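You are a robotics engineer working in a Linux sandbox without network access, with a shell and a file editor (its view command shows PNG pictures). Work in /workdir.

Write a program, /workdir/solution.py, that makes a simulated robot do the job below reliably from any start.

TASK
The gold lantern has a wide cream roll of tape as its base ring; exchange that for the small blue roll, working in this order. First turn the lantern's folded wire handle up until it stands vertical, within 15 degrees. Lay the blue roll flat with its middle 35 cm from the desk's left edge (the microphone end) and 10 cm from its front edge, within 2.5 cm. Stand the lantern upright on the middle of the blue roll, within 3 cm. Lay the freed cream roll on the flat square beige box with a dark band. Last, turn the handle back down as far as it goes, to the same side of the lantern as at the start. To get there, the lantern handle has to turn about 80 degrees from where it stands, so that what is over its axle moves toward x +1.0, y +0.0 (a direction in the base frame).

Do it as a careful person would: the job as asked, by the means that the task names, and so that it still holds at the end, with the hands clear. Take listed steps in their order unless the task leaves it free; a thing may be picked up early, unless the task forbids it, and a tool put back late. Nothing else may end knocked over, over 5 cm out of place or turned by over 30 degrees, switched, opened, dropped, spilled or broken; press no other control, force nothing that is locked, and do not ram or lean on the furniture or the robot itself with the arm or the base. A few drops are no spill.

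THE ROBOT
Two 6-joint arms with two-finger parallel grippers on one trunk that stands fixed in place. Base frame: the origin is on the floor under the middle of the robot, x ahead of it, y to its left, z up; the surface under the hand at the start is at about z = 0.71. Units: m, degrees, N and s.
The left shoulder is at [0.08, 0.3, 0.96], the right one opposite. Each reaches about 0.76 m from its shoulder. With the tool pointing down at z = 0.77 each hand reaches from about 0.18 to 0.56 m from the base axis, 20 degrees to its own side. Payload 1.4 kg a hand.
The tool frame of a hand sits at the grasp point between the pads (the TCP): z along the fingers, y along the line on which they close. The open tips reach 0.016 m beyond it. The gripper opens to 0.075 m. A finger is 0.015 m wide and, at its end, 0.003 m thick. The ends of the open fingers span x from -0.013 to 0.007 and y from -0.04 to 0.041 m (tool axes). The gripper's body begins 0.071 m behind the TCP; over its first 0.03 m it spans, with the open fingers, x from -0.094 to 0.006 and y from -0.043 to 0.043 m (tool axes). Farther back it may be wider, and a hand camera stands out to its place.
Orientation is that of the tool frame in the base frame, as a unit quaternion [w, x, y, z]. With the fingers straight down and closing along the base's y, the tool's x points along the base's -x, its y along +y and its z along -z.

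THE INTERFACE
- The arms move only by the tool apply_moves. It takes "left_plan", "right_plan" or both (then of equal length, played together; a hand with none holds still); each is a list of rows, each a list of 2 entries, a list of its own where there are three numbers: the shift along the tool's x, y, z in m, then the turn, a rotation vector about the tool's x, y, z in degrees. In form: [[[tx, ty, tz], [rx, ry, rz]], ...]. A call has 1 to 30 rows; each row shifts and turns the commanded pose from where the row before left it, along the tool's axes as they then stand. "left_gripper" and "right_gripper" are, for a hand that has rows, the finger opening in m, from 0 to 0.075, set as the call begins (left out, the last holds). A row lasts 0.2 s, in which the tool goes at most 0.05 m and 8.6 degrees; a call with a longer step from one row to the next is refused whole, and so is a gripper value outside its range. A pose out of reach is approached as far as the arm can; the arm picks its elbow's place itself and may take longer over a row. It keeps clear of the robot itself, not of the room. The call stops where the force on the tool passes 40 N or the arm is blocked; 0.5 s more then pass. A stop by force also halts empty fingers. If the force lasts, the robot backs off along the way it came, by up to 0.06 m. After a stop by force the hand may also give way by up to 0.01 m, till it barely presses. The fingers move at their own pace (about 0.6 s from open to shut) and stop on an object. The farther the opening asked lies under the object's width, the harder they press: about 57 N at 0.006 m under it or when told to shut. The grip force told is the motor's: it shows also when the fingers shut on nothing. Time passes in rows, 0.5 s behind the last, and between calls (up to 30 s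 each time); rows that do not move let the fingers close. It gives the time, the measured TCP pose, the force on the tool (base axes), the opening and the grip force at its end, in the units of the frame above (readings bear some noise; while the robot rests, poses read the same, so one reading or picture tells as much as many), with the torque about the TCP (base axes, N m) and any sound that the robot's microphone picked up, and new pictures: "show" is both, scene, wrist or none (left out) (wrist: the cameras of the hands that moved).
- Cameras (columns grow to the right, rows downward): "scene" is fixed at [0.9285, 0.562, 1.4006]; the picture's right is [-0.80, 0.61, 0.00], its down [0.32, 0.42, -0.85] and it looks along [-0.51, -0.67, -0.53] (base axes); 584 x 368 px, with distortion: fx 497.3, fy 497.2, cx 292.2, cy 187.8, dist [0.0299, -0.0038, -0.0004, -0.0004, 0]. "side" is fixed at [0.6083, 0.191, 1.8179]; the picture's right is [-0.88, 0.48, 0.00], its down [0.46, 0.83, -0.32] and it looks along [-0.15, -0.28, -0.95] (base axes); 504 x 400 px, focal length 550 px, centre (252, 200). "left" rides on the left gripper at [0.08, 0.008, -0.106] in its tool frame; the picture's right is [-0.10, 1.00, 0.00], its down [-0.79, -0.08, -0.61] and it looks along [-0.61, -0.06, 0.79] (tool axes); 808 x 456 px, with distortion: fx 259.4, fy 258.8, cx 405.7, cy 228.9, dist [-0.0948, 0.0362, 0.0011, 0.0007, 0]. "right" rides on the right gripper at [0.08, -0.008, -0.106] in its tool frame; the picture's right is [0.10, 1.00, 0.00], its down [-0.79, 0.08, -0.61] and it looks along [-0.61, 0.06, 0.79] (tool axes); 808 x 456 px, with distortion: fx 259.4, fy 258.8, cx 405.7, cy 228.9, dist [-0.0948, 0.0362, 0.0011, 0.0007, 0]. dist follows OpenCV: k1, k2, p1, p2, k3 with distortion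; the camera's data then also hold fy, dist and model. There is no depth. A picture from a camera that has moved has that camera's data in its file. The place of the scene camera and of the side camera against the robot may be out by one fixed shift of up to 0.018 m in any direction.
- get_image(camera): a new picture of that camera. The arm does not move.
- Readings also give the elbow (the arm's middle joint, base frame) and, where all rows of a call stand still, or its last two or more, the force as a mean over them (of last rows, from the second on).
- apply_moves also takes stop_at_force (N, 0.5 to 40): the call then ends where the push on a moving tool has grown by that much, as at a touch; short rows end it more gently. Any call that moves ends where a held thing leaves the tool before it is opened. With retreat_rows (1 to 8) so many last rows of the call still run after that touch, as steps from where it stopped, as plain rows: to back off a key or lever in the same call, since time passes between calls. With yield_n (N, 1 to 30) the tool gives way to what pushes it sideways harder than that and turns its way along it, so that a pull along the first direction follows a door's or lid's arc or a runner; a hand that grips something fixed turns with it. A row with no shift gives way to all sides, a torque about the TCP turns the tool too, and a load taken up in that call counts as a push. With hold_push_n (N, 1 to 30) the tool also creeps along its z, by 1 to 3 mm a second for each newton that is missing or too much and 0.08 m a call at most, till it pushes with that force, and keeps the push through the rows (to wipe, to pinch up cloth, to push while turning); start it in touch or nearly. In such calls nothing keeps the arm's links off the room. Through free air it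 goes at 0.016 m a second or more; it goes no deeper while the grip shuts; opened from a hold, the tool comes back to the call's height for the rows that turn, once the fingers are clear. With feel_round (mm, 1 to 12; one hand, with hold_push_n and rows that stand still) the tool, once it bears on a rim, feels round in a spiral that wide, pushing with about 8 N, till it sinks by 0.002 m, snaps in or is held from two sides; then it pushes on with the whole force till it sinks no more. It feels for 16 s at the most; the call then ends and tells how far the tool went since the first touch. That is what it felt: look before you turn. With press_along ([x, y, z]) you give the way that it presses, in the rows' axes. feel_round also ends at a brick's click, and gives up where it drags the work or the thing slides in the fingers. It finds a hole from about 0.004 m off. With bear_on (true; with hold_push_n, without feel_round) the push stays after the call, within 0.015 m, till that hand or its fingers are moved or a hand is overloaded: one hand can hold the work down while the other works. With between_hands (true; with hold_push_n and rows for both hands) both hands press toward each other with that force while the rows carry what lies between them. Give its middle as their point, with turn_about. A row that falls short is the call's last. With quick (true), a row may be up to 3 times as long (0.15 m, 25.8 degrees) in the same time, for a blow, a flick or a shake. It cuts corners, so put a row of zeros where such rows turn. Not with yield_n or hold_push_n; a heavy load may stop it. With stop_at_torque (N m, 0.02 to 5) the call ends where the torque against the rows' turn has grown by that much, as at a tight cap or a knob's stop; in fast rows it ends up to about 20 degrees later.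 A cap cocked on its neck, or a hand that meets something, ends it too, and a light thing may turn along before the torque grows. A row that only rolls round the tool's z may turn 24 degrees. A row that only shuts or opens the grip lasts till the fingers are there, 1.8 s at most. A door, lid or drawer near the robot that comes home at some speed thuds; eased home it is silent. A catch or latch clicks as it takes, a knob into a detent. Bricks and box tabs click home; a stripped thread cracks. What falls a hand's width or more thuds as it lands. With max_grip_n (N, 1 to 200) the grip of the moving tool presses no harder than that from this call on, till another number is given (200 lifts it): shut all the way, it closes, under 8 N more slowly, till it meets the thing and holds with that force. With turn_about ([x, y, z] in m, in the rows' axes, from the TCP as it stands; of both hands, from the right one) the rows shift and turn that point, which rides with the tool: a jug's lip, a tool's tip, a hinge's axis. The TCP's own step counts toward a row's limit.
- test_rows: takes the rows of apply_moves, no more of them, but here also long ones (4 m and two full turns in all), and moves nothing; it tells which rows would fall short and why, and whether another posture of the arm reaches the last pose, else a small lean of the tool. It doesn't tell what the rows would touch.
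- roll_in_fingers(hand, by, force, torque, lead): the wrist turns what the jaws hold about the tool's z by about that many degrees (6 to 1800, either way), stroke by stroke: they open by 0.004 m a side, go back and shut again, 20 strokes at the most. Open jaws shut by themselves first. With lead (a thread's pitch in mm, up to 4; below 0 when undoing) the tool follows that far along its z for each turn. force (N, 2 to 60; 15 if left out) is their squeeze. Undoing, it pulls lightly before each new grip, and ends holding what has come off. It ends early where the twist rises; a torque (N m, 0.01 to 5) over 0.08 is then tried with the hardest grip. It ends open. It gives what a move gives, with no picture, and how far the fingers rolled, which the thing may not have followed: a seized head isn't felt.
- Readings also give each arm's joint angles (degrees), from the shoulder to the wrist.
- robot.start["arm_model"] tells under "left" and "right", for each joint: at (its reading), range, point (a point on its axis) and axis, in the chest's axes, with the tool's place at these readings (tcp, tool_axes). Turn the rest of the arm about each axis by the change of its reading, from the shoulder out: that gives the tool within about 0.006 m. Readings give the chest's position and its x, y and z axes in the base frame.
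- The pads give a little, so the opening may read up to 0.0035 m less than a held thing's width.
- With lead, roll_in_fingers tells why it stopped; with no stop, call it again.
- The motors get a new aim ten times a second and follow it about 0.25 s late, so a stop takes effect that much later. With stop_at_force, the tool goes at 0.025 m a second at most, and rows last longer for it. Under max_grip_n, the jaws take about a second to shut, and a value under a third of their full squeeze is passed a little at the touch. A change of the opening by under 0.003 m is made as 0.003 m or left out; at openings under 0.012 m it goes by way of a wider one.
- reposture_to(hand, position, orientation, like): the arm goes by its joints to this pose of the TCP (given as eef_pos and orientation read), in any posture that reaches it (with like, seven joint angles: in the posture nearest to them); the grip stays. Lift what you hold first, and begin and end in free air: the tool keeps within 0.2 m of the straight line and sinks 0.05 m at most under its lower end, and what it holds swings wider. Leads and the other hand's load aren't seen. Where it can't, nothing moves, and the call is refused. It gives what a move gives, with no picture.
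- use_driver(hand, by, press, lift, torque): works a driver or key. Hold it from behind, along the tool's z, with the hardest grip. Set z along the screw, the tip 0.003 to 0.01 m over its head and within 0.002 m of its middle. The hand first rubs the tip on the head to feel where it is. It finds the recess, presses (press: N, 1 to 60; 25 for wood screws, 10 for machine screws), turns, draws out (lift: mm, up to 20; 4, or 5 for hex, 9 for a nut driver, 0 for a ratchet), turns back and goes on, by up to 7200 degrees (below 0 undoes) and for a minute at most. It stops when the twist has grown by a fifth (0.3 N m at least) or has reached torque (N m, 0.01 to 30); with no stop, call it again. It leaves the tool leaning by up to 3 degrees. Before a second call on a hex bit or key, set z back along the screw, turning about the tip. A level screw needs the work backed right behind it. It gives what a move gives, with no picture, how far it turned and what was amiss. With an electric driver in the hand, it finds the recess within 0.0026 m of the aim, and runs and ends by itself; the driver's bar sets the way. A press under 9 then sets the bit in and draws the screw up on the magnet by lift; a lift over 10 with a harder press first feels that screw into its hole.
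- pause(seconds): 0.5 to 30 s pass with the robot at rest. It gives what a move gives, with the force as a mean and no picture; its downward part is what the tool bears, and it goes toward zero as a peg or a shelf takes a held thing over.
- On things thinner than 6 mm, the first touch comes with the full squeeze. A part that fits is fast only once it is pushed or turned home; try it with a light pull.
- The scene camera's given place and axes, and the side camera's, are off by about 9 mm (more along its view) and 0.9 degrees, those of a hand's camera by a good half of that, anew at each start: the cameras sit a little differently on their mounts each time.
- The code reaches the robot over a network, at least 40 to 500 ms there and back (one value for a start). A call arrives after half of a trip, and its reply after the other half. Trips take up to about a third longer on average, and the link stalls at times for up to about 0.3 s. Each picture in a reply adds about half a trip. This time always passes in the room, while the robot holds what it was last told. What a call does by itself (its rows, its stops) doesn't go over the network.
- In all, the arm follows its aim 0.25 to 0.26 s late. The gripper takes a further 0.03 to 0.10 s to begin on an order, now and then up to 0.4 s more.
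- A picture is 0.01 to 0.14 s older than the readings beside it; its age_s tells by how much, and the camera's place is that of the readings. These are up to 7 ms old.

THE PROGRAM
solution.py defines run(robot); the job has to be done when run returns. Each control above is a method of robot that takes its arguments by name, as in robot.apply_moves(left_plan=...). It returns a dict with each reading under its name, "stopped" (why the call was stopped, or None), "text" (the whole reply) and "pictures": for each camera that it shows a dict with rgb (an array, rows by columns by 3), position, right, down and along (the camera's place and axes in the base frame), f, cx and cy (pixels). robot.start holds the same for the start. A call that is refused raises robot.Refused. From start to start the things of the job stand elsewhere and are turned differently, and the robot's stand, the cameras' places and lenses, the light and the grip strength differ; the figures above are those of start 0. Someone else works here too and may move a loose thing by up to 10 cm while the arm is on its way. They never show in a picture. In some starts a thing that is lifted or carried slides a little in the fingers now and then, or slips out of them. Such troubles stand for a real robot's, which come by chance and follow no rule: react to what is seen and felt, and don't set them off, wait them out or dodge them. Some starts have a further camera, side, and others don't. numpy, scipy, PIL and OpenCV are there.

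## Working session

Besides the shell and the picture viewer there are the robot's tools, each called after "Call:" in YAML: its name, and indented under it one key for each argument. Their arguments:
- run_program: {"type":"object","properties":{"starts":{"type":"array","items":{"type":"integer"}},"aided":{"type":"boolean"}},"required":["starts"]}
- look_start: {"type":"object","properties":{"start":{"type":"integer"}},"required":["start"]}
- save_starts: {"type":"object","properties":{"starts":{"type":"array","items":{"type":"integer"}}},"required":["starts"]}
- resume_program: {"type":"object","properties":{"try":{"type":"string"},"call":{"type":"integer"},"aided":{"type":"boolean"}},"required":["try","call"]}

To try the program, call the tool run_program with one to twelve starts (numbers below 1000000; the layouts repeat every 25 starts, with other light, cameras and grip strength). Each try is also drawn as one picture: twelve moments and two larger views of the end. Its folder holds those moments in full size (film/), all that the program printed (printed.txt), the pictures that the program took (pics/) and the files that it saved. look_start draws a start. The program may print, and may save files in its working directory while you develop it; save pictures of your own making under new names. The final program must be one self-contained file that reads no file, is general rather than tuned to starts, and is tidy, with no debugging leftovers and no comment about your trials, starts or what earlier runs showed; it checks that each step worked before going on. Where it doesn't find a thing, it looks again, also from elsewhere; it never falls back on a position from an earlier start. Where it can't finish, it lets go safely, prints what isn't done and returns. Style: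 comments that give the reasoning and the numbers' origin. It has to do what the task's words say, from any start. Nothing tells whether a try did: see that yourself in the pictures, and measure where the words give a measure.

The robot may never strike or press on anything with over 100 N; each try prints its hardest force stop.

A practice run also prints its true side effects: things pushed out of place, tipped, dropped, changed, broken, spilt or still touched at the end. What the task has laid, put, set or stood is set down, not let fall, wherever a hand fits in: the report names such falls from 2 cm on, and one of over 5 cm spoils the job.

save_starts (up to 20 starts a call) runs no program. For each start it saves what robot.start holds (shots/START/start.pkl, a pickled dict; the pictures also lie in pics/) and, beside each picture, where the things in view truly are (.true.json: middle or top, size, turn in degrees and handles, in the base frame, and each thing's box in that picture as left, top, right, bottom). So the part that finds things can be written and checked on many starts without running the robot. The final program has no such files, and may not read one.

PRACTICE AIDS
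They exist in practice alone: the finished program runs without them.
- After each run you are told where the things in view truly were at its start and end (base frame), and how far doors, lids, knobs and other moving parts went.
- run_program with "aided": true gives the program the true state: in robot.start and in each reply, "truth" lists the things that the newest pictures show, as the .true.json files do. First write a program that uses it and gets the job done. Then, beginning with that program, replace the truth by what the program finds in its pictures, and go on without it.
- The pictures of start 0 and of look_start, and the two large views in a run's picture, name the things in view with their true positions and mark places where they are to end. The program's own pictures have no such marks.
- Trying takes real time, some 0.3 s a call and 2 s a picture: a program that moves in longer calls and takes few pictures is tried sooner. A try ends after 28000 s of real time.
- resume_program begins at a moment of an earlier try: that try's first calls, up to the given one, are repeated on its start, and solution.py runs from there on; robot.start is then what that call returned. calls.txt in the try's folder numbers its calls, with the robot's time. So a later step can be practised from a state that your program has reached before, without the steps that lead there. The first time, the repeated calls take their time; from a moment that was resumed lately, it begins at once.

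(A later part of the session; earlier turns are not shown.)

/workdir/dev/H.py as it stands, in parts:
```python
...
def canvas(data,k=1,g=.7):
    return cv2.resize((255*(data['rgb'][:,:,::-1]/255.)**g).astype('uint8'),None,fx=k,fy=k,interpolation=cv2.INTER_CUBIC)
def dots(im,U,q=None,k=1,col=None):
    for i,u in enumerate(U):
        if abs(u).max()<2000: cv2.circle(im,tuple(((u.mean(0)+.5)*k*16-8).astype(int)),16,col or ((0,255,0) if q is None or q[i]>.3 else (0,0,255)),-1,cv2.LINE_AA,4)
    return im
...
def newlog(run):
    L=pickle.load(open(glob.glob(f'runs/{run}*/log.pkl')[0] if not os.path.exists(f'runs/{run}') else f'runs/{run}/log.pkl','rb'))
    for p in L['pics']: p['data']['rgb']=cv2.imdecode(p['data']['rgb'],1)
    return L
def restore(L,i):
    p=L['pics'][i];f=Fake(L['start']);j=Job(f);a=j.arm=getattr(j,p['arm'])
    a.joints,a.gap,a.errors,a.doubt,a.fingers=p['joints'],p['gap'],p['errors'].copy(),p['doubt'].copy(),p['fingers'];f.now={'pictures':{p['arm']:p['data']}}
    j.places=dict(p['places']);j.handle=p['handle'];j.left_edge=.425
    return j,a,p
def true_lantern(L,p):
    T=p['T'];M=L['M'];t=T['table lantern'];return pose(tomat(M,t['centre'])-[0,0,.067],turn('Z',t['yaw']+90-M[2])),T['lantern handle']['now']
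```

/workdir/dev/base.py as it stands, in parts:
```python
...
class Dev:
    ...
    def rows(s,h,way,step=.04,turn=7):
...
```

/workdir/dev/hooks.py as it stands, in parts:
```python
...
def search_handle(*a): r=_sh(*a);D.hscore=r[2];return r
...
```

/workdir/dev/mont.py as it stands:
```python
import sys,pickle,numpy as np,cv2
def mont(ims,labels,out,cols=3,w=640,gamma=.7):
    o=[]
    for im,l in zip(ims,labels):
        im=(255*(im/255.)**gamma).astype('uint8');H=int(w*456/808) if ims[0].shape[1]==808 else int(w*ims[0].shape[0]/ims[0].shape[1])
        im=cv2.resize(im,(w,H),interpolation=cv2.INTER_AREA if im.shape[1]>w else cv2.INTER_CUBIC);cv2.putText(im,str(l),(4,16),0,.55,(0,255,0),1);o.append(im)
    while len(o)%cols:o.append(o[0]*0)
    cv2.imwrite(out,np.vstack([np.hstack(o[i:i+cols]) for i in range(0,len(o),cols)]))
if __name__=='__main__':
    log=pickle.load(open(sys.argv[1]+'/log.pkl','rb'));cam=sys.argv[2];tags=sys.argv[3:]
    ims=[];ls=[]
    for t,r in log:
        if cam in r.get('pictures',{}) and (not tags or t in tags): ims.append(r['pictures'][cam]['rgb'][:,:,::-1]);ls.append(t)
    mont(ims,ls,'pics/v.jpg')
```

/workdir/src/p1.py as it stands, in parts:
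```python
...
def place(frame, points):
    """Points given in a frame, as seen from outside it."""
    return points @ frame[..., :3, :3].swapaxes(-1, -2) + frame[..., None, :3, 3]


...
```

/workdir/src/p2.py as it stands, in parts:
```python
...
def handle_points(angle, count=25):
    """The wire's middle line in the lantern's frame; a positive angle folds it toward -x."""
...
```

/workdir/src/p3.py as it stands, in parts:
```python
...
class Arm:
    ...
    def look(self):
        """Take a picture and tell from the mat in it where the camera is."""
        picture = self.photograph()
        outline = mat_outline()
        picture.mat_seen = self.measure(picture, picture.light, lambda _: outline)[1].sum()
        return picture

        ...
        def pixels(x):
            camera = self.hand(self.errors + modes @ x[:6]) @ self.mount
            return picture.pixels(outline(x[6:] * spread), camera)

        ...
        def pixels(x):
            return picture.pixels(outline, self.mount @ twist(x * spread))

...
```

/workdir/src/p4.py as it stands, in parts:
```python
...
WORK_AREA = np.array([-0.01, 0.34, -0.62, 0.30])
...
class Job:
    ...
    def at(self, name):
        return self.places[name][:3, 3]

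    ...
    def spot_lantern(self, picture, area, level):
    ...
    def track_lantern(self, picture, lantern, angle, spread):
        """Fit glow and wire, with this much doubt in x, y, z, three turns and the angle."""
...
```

```bash
cd /workdir && grep -n -E "^ *>|^ *=|lantern|END" runs/008_start0/log.txt | cut -c1-150 | head -70; python3 - <<'E'
import sys;sys.path.insert(0,'dev')
from H import *
L=newlog('008')
print(L['pics'][5]['T']['lantern dial'])
print([ (i,p['T']['lantern dial'].get('now')) for i,p in enumerate(L['pics'])])
E
```

```text
1:>survey #0 t0
5:  lantern [111 -125 25] err[3 3 -3] tilt 0.2 yaw -0.8 h 79.3 sup [0.3  0.85 0.46] 0.65/0.82 true t0 y0 h80.0
8:= None bl[101 -262 3] cr[108 -128 3] bo[251 -359 3] la[108 -128 28] yaw0 h80.0
9:>find lantern 0.028 #5 t5.0
12:  lantern [107 -123 27] err[-1 4 -1] tilt 0.4 yaw -2.4 h 83.5 sup [0.45 0.73 0.39] 0.71/0.63 true t0 y0 h80.0
13:>swing_handle 0 #7 t11.0
18:  lantern [111 -121 28] err[3 7 0] tilt 0.1 yaw -2.0 h 79.9 sup [0.23 0.59 0.32] 0.71/0.63 true t0 y0 h80.0
21:  lantern [112 -125 27] err[4 3 -1] tilt 0.2 yaw -1.9 h 80.4 sup [0.25 0.53 0.3 ] 0.71/0.63 true t0 y0 h80.0
27:= [  0.023   0.    -35.     15.      0.     90.   ] bl[101 -262 3] cr[108 -128 3] bo[251 -359 3] la[109 -128 28] yaw0 h-1.7
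28:>find lantern 0.028 #29 t39.6
31:  lantern [108 -125 29] err[-2 3 1] tilt 0.3 yaw -45.8 h 6.4 sup [0.47 0.83 0.13] 0.75/0.36 true t0 y0 h-1.7
32:>swing_handle 0 #31 t41.7
37:  lantern [108 -125 28] err[-2 3 0] tilt 0.2 yaw -47.0 h 9.5 sup [0.46 0.51 0.09] 0.75/0.36 true t0 y0 h-1.7
40:  lantern [108 -126 28] err[-1 2 0] tilt 0.1 yaw -49.3 h 11.5 sup [0.41 0.35 0.09] 0.75/0.36 true t0 y0 h-1.7
46:= [  0.029   0.    -35.      0.     30.     90.   ] bl[101 -262 3] cr[108 -128 3] bo[251 -359 3] la[109 -128 28] yaw0 h-11.2
47:>find lantern 0.028 #49 t61.6
50:  lantern [109 -125 28] err[-1 3 0] tilt 0.2 yaw -4.2 h -9.9 sup [0.39 0.87 0.15] 0.72/0.34 true t0 y0 h-11.2
51:>swing_handle 0 #51 t63.2
56:  lantern [108 -126 27] err[-1 2 -1] tilt 0.3 yaw -4.9 h -9.7 sup [0.38 0.51 0.16] 0.72/0.34 true t0 y0 h-11.2
59:  lantern [108 -125 27] err[-1 3 -1] tilt 0.2 yaw -5.1 h -9.9 sup [0.3  0.42 0.19] 0.72/0.34 true t0 y0 h-11.2
65:= [  0.03  30.   -35.     0.   -30.   -90.  ] bl[101 -262 3] cr[108 -128 3] bo[251 -359 3] la[109 -128 28] yaw0 h1.6
66:>find lantern 0.028 #73 t92.7
69:  spot lantern False 0.63 sup 0.58 
72:  lantern [109 -125 26] err[0 4 -2] tilt 0.4 yaw -5.1 h 1.9 sup [0.26 0.88 0.26] 0.77/0.60 true t0 y0 h1.6
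73:>find blue #78 t104.5
77:>move_roll blue #80 t106.9
94:= [ 0.022 40.     0.    30.    50.   ] bl[98 75 0] cr[108 -128 3] bo[251 -359 3] la[109 -128 28] yaw0 h1.6
95:>find blue #106 t145.5
99:>stand_lantern #108 t148.1
100:  >find lantern 0.028 #108 t148.1
103:    lantern [109 -128 30] err[0 -1 2] tilt 0.8 yaw 0.1 h 0.9 sup [0.32 0.74 0.19] 0.71/0.40 true t0 y0 h1.6
108:  lantern [109 -129 30] err[0 -2 2] tilt 0.8 yaw 1.2 h 1.4 sup [0.24 0.36 0.16] 0.71/0.40 true t0 y0 h1.6
111:  lantern [108 -129 30] err[-1 -2 2] tilt 0.7 yaw 1.3 h 1.1 sup [0.27 0.31 0.12] 0.71/0.40 true t0 y0 h1.6
116:  lantern [109 -131 37] err[-1 0 1] tilt 2.2 yaw 5.2 h 4.3 sup [0.33 0.29 0.11] 0.71/0.40 true t0 y1 h1.2
118:  lantern [106 79 39] err[4 3 6] tilt 1.8 yaw 5.1 h 3.9 sup [0.48 0.3  0.12] 0.71/0.40 true t0 y0 h1.2
121:  lantern [106 80 26] err[4 3 7] tilt 1.6 yaw 5.1 h 3.5 sup [0.46 0.29 0.1 ] 0.71/0.40 true t0 y0 h1.0
125:= [  0.031   0.    -35.      0.     45.     90.   ] bl[98 75 0] cr[108 -128 3] bo[251 -359 3] la[100 78 19] yaw1 h1.2
126:>find lantern 0.019 #140 t188.1
129:  lantern [103 78 18] err[3 0 -1] tilt 0.2 yaw -2.1 h 1.3 sup [0.35 0.68 0.18] 0.54/0.36 true t0 y1 h1.2
130:>find cream #142 t191.5
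134:>find box #144 t194.9
138:>move_roll cream #146 t198.1
155:= [ 0.03 35.    0.    0.    0.  ] bl[98 75 0] cr[254 -352 17] bo[251 -359 3] la[100 78 19] yaw1 h1.2
156:>find cream 0.017 #173 t232.8
160:>find lantern 0.019 #175 t234.5
163:  lantern [104 80 16] err[5 2 -3] tilt 0.7 yaw -1.3 h 1.6 sup [0.39 0.6  0.29] 0.55/0.53 true t0 y1 h1.2
164:>swing_handle 80.0 #177 t238.2
169:  lantern [104 81 17] err[4 3 -2] tilt 0.6 yaw 0.9 h 1.4 sup [0.43 0.35 0.09] 0.55/0.53 true t0 y1 h1.2
172:  lantern [103 81 17] err[4 3 -2] tilt 0.7 yaw -1.1 h 1.0 sup [0.5  0.38 0.22] 0.55/0.53 true t0 y1 h1.2
178:= [  0.025   0.    -45.     15.     45.     90.   ] bl[95 75 0] cr[254 -352 17] bo[251 -359 3] la[94 79 19] yaw2 h80.0
179:>find lantern 0.019 #201 t269.6
182:  lantern [98 80 18] err[4 1 -1] tilt 0.2 yaw 0.3 h 81.0 sup [0.34 0.71 0.32] 0.53/0.70 true t0 y2 h80.0
183:>withdraw #203 t272.2
186:= [  0.025   0.    -45.     15.     45.     90.   ] bl[95 75 0] cr[254 -352 17] bo[251 -359 3] la[94 79 19] yaw2 h80.0
187:END bl[95 75 0] cr[254 -352 17] bo[251 -359 3] la[94 79 19] yaw2 h80.0 left_edge 0.42999999999999994 calls 205 pics 42 cpu 24
{'name': 'lantern dial', 'centre': [0.5, -0.12, 0.876], 'handles': [[0.5, -0.12, 0.877]], 'moves': 'turns', 'axis': [0.0, 0.0, -1.0], 'pivot': [0.5, -0.12, 0.872], 'now': 120.0, 'shut_open': [0.0, 180.0]}
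[(0, 120.0), (1, 120.0), (2, 120.0), (3, 120.0), (4, 120.0), (5, 120.0), (6, 120.0), (7, 120.0), (8, 120.0), (9, 120.0), (10, 120.0), (11, 120.0), (12, 120.0), (13, 120.0), (14, 120.0), (15, 120.0), (16, 120.0), (17, 120.0), (18, 120.0), (19, 120.0), (20, 120.0), (21, 120.0), (22, 120.0), (23, 120.0), (24, 120.0), (25, 120.0), (26, 120.0), (27, 120.0), (28, 120.0), (29, 122.0), (30, 122.0), (31, 122.0), (32, 122.0), (33, 122.0), (34, 122.0), (35, 122.0), (36, 122.0), (37, 122.0), (38, 122.0), (39, 122.0), (40, 122.0), (41, 122.0)]
```

```bash
cd /workdir && sed -n 99,128p runs/008_start0/log.txt | cut -c1-170; python3 - <<'E'
import sys;sys.path.insert(0,'dev')
from H import *
L=newlog('008')
print([(i,p['call'],p['stack'][-3:]) for i,p in enumerate(L['pics']) if 22<i<31])
ids=[23,24,26,27,28,29]
mont([L['pics'][i]['data']['rgb'][:,:,::-1] for i in ids],ids,'pics/v.jpg',2,700)
E
```

```text
>stand_lantern #108 t148.1
  >find lantern 0.028 #108 t148.1
    route to [46 -188 268] room [74 31 51] dev [0] cpu 0.0
    pic22 r mat 47 jump[-4 0 1][-0.5 -0.8  0.2] tcp[44 -186 275] q[ 18.  24.  74.  70.  -9. -44.]
    lantern [109 -128 30] err[0 -1 2] tilt 0.8 yaw 0.1 h 0.9 sup [0.32 0.74 0.19] 0.71/0.40 true t0 y0 h1.6
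  pic23 r mat 52 jump[0 0 0][-0.  -0.  -0.1] tcp[44 -186 274] q[ 18.  24.  74.  70.  -9. -44.]
  fingers 17 0.68 [1 -1 -1] [0.2 0.1 0.1]
  route to [106 -169 255] room [52 27 28] dev [0] cpu 0.0
  pic24 r mat 53 jump[0 1 2][-0.2  0.   0.1] tcp[104 -167 254] q[  7.  38.  62.  74. -44. -83.]
  lantern [109 -129 30] err[0 -2 2] tilt 0.8 yaw 1.2 h 1.4 sup [0.24 0.36 0.16] 0.71/0.40 true t0 y0 h1.6
  move [105 -149 234] miss [1 7 8 8 1] 
  pic25 r mat 52 jump[1 1 0][0.1 0.3 0.2] tcp[104 -149 233] q[ 10.  39.  66.  67. -44. -82.]
  lantern [108 -129 30] err[-1 -2 2] tilt 0.7 yaw 1.3 h 1.1 sup [0.27 0.31 0.12] 0.71/0.40 true t0 y0 h1.6
  move [105 -130 216] miss [12 1] 
  grip 0 gap 0.0047 bl[98 75 0] cr[108 -128 3] bo[251 -359 3] la[109 -128 28] yaw1 h1.3
  move [105 -130 227] miss [3] 
  pic26 r mat 49 jump[0 1 0][-0.   0.1  0.1] tcp[106 -130 225] q[ 12.  39.  67.  63. -44. -79.]
  lantern [109 -131 37] err[-1 0 1] tilt 2.2 yaw 5.2 h 4.3 sup [0.33 0.29 0.11] 0.71/0.40 true t0 y1 h1.2
  pic27 r mat 10 jump[0 0 0][-0.2 -0.1 -0.1] tcp[102 78 228] q[ 35.  56.  40.  53. -35. -48.]
  lantern [106 79 39] err[4 3 6] tilt 1.8 yaw 5.1 h 3.9 sup [0.48 0.3  0.12] 0.71/0.40 true t0 y0 h1.2
  move [101 77 217] miss [2 1 3 2 1] 
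  pic28 r mat 11 jump[0 0 0][-0.  -0.  -0.1] tcp[101 77 215] q[ 35.  54.  46.  49. -35. -48.]
  lantern [106 80 26] err[4 3 7] tilt 1.6 yaw 5.1 h 3.5 sup [0.46 0.29 0.1 ] 0.71/0.40 true t0 y0 h1.0
  move [100 76 212] miss [3 2 1] 
  move [99 76 207] miss [6 6 5 5] 
  grip 0.045 gap 0.0449 bl[98 75 0] cr[108 -128 3] bo[251 -359 3] la[100 78 19] yaw1 h1.2
= [  0.031   0.    -35.      0.     45.     90.   ] bl[98 75 0] cr[108 -128 3] bo[251 -359 3] la[100 78 19] yaw1 h1.2
>find lantern 0.019 #140 t188.1
  route to [21 -19 237] room [22 22 74] dev [20] cpu 1.4
  pic29 r mat 64 jump[2 -5 5][-0.  -0.2 -0.4] tcp[29 -21 237] q[ 37.  26.  82.  45. -11. -24.]
[(23, 111, ['stand_lantern', 'reach_wire', 'look']), (24, 113, ['stand_lantern', 'reach_wire', 'look']), (25, 118, ['stand_lantern', 'reach_wire', 'look']), (26, 123, ['_run_code', 'stand_lantern', 'look']), (27, 127, ['_run_code', 'stand_lantern', 'look']), (28, 131, ['_run_code', 'stand_lantern', 'look']), (29, 142, ['find', 'look_at', 'look']), (30, 144, ['find', 'look_at', 'look'])]
```

View /workdir/pics/v.jpg

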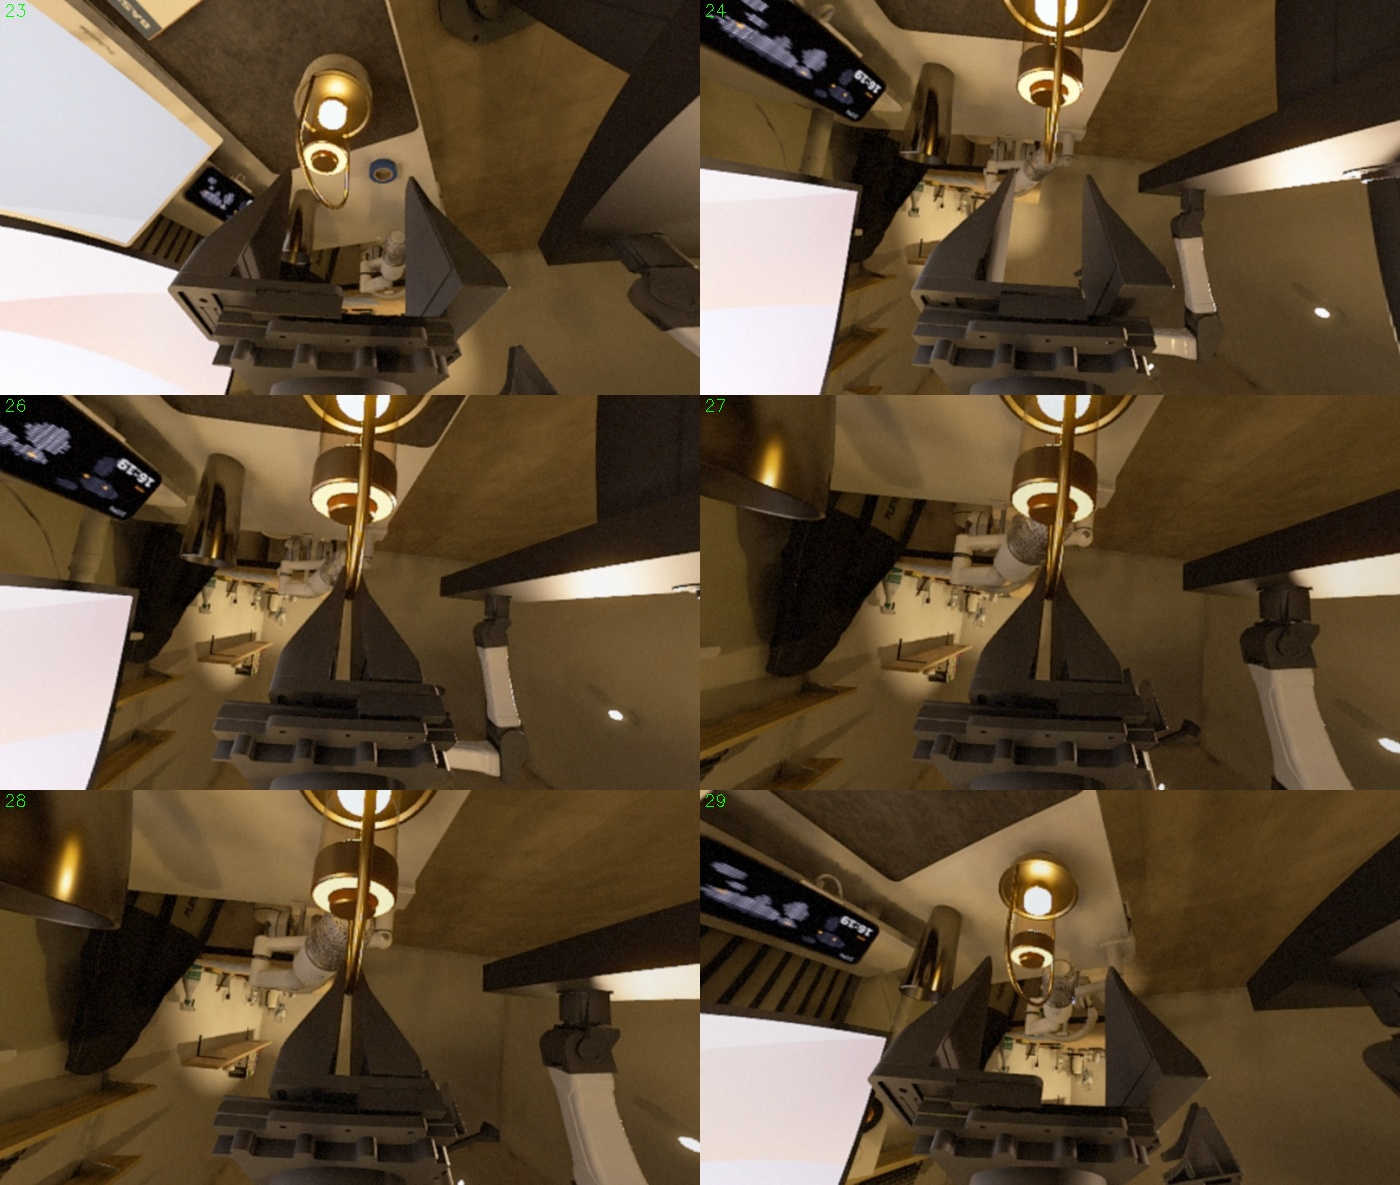

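```bash
cd /workdir && cat > dev/t12.py <<'E'
from H import *
L=newlog('008')
for i,p in enumerate(L['pics']):
    if p['arm']!='right' or p['stack'][-3] not in('find','survey') and p['stack'][-2]!='survey': continue
    j,a,p=restore(L,i);pic=a.look();F,h=true_lantern(L,p)
    u=pic.pixels(F[:3,3][None]+[0,0,.06])[0]
    if not(30<u[0]<780 and 20<u[1]<330): continue
    j.places.pop('lantern',None)
    ok=j.spot_lantern(pic,WORK_AREA,None)
    print(i,ok,'h',h,F[:3,3],(j.at('lantern')-F[:3,3])*1e3 if ok else '',j.handle,np.round(getattr(j,'support',0),2), 'cam',pic.camera[:3,3]-F[:3,3])
E
cd dev && python3 t12.py
```

```text
0 True h 80.0 [ 0.108 -0.128  0.028] [ 3.03   3.933 -3.253] 79.21557329024559 [0.35 0.78 0.49] cam [-0.275 -0.095  0.366]
2 True h 80.0 [ 0.108 -0.128  0.028] [ 2.844  3.165 -2.622] 79.34447239645715 [0.3  0.85 0.46] cam [-0.276 -0.096  0.366]
3 True h 80.0 [ 0.108 -0.128  0.028] [ 0.633  5.847 -3.308] 79.94155368357927 [0.49 0.62 0.41] cam [-0.113 -0.15   0.323]
7 True h -1.7 [ 0.109 -0.128  0.028] [-1.346  3.825  0.029] 6.421579176265077 [0.46 0.79 0.13] cam [-0.106 -0.144  0.329]
11 True h -11.2 [ 0.109 -0.128  0.028] [-0.247  3.728 -1.214] 10.350215785916067 [0.39 0.84 0.15] cam [-0.115 -0.15   0.333]
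15 True h 1.6 [ 0.109 -0.128  0.028] [-1.661  4.645 -0.175] 3.048275338641738 [0.29 0.78 0.17] cam [-0.112 -0.152  0.315]
16 True h 1.6 [ 0.109 -0.128  0.028] [-2.853  3.081  2.917] 2.714620434642229 [0.46 0.52 0.21] cam [-0.199 -0.054  0.321]
17 False h 1.6 [ 0.109 -0.128  0.028]  1.930700517293137 0 cam [-0.176 -0.144  0.223]
21 False h 1.6 [ 0.109 -0.128  0.028]  1.930700517293137 0 cam [-0.245  0.193  0.171]
22 True h 1.6 [ 0.109 -0.128  0.028] [-0.456  0.255  2.   ] 0.8671336060062884 [0.31 0.74 0.22] cam [-0.113 -0.15   0.326]
29 True h 1.2 [0.1   0.078 0.019] [ 2.789  0.603 -1.257] 1.8275252708092247 [0.41 0.69 0.2 ] cam [-0.124 -0.207  0.269]
30 True h 1.2 [0.1   0.078 0.019] [ 3.273  2.241 -2.15 ] 0.5411648914835325 [0.34 0.62 0.22] cam [-0.167 -0.209  0.232]
36 True h 1.2 [0.1   0.078 0.019] [ 3.819  2.208 -2.807] 1.6094985518236384 [0.39 0.59 0.29] cam [-0.142 -0.213  0.273]
40 True h 80.0 [0.094 0.079 0.019] [ 3.703  1.589 -2.075] 80.88779295596485 [0.35 0.68 0.33] cam [-0.135 -0.209  0.272]
```

```bash
cd /workdir && cat > dev/t13.py <<'E'
from H import *
L=newlog('008');rows=[]
for i in (7,15,16,29,3):
    j,a,p=restore(L,i);pic=a.look();F,h=true_lantern(L,p)
    u=pic.pixels(place(F,handle_points(h))).mean(0).astype(int)
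    c=lambda im:cv2.resize(im[max(0,u[1]-110):max(0,u[1]-110)+200,u[0]-90:u[0]+90],None,fx=1.6,fy=1.6,interpolation=cv2.INTER_CUBIC)
    rgb=cv2.GaussianBlur(p['data']['rgb'].astype('f4'),(0,0),.8)
    g=lambda x,lo,hi:cv2.cvtColor((np.clip((np.nan_to_num(x)-lo)/(hi-lo),0,1)*255).astype('u1'),cv2.COLOR_GRAY2BGR)
    rg=np.log((rgb[...,0]+12)/(rgb[...,1]+12))
    rows.append(np.vstack([c(canvas(p['data'])),c(g(pic.gold,1.5,3)),c(g(rg,0,.6))]))
cv2.imwrite('pics/v.jpg',np.hstack(rows))
E
cd dev && python3 t13.py
```

```text
(no output)
```

View /workdir/pics/v.jpg

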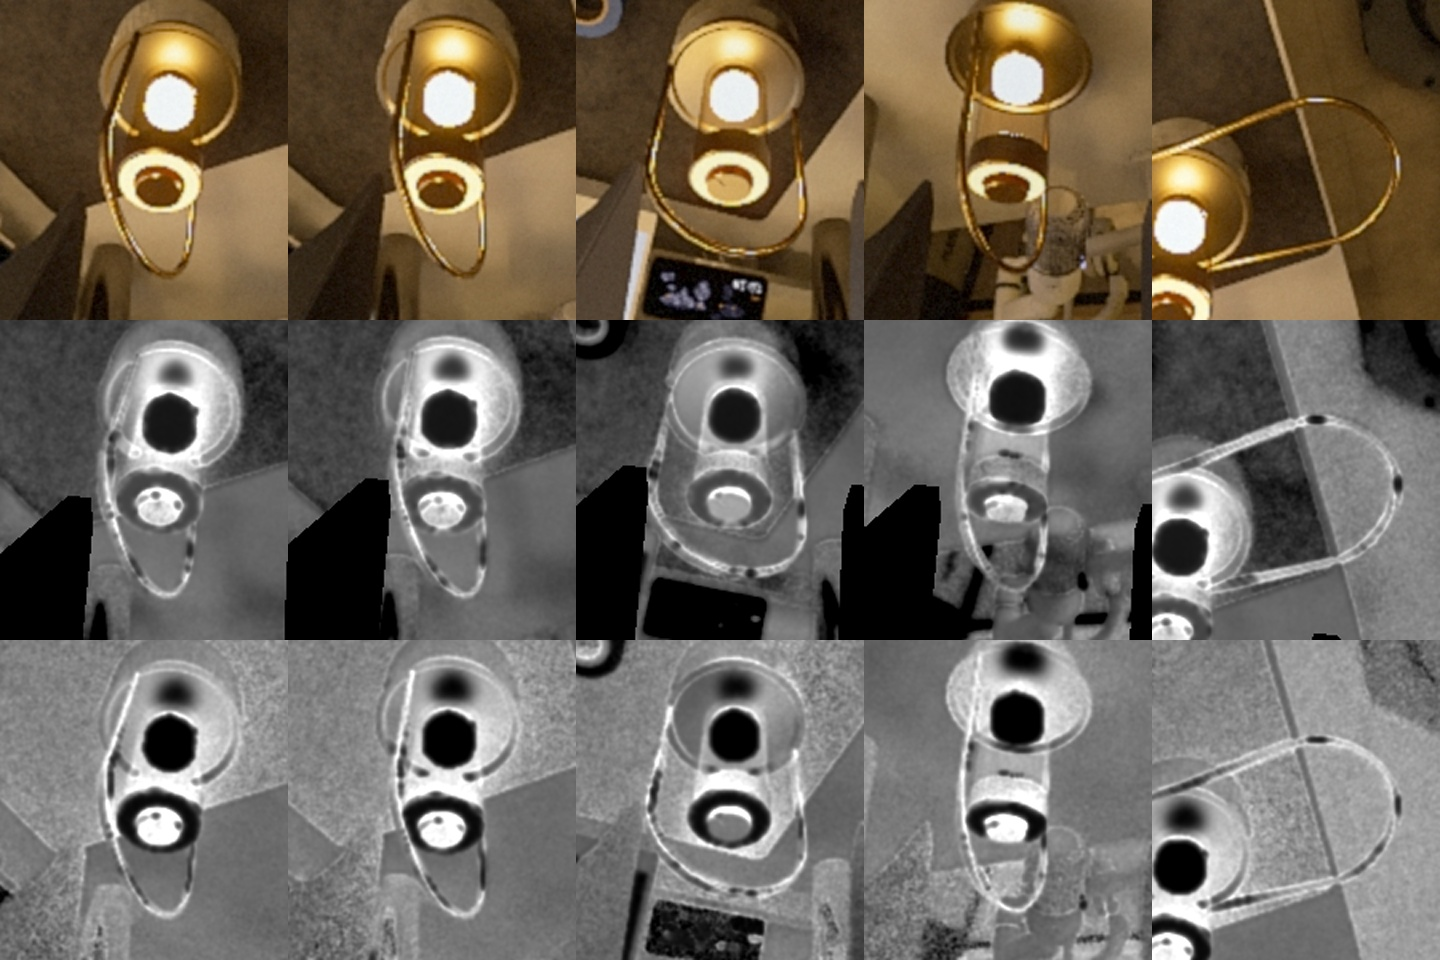

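```bash
cd /workdir && cat > dev/t14.py <<'E'
from H import *
L=newlog('008')
def chan(rgb,a,b,c,k):
    rgb=cv2.GaussianBlur(rgb.astype('f4'),(0,0),.8)+12
    g=a*np.log(rgb[...,0]/rgb[...,2])+b*np.log(rgb[...,0]/rgb[...,1])+c*np.log(rgb.mean(2))
    return cv2.morphologyEx(g,cv2.MORPH_CLOSE,cv2.getStructuringElement(cv2.MORPH_ELLIPSE,(k,k))) if k else g
ids=[3,4,5,6,7,9,10,11,15,16,22,24,25,29,36,38,39,40]
for par in [(1,0,.3,0),(1,0,.3,5),(.5,1.5,.15,0),(.5,1.5,.15,5),(.5,1.5,.3,5),(.5,1.5,0,5),(.5,1.5,.15,7),(0,2.5,.1,5),(.7,1,.2,5)]:
    o=[]
    for i in ids:
        j,a,p=restore(L,i);pic=a.look();F,h=true_lantern(L,p)
        pic.gold=np.where(np.isnan(pic.gold),np.nan,chan(p['data']['rgb'],*par)).astype('f4')
        ok=j.track_lantern(pic,F,h,[.004,.004,.003,.5,.5,3,3]);s=j.support
        yaw,ang,sc=search_handle(pic,j.at('lantern'),np.arange(-75,76,3))
        bad=max(search_handle(pic,j.at('lantern'),y)[2] for y in(np.arange(-75,-20,3),np.arange(21,76,3)))
        o.append([*s,sc,sc-bad,abs(j.handle-h),abs(yaw)>10 or abs(ang-h)>8])
    o=np.array(o,float);print(par,o.mean(0).round(2),o.min(0)[:5].round(2))
E
cd dev && python3 t14.py
```

```text
(1, 0, 0.3, 0) [0.36 0.6  0.24 0.51 0.26 0.59 0.11] [0.2  0.35 0.1  0.31 0.  ]
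(1, 0, 0.3, 5) [0.33 0.6  0.23 0.53 0.28 0.71 0.11] [0.13 0.33 0.11 0.32 0.  ]
(0.5, 1.5, 0.15, 0) [0.42 0.57 0.25 0.5  0.25 0.51 0.11] [0.25 0.25 0.08 0.25 0.  ]
(0.5, 1.5, 0.15, 5) [0.39 0.58 0.23 0.53 0.27 0.56 0.11] [0.25 0.28 0.1  0.29 0.  ]
(0.5, 1.5, 0.3, 5) [0.37 0.59 0.22 0.51 0.26 0.67 0.17] [0.24 0.3  0.1  0.29 0.  ]
(0.5, 1.5, 0, 5) [0.41 0.53 0.24 0.52 0.26 0.79 0.  ] [0.21 0.27 0.12 0.27 0.06]
(0.5, 1.5, 0.15, 7) [0.36 0.57 0.22 0.55 0.29 0.48 0.11] [0.21 0.26 0.07 0.3  0.  ]
(0, 2.5, 0.1, 5) [0.38 0.44 0.21 0.47 0.25 0.76 0.  ] [0.2  0.24 0.12 0.25 0.1 ]
(0.7, 1, 0.2, 5) [0.39 0.59 0.23 0.53 0.27 0.62 0.17] [0.22 0.31 0.11 0.31 0.  ]
```

```bash
cd /workdir && cat > dev/t15.py <<'E'
from H import *
L=newlog('008');rows=[]
for i in (7,16,29,3,24,5):
    j,a,p=restore(L,i);pic=a.look();F,h=true_lantern(L,p)
    j.track_lantern(pic,F,h,[.004,.004,.003,.5,.5,3,3]);F=j.places['lantern'];h=j.handle
    U=pic.pixels(place(F,handle_points(h)))
    u=((U.max(0)+U.min(0))/2).astype(int);k=2.4
    im=canvas(p['data'],k);dots(im,U[:,None],None,k)
    x0,y0=max(0,int((u[0]-100)*k)),max(0,int((u[1]-100)*k))
    rows.append(im[y0:y0+480,x0:x0+480])
cv2.imwrite('pics/v.jpg',np.vstack([np.hstack(rows[:3]),np.hstack(rows[3:])]))
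E
cd dev && python3 t15.py
```

```text
(no output)
```

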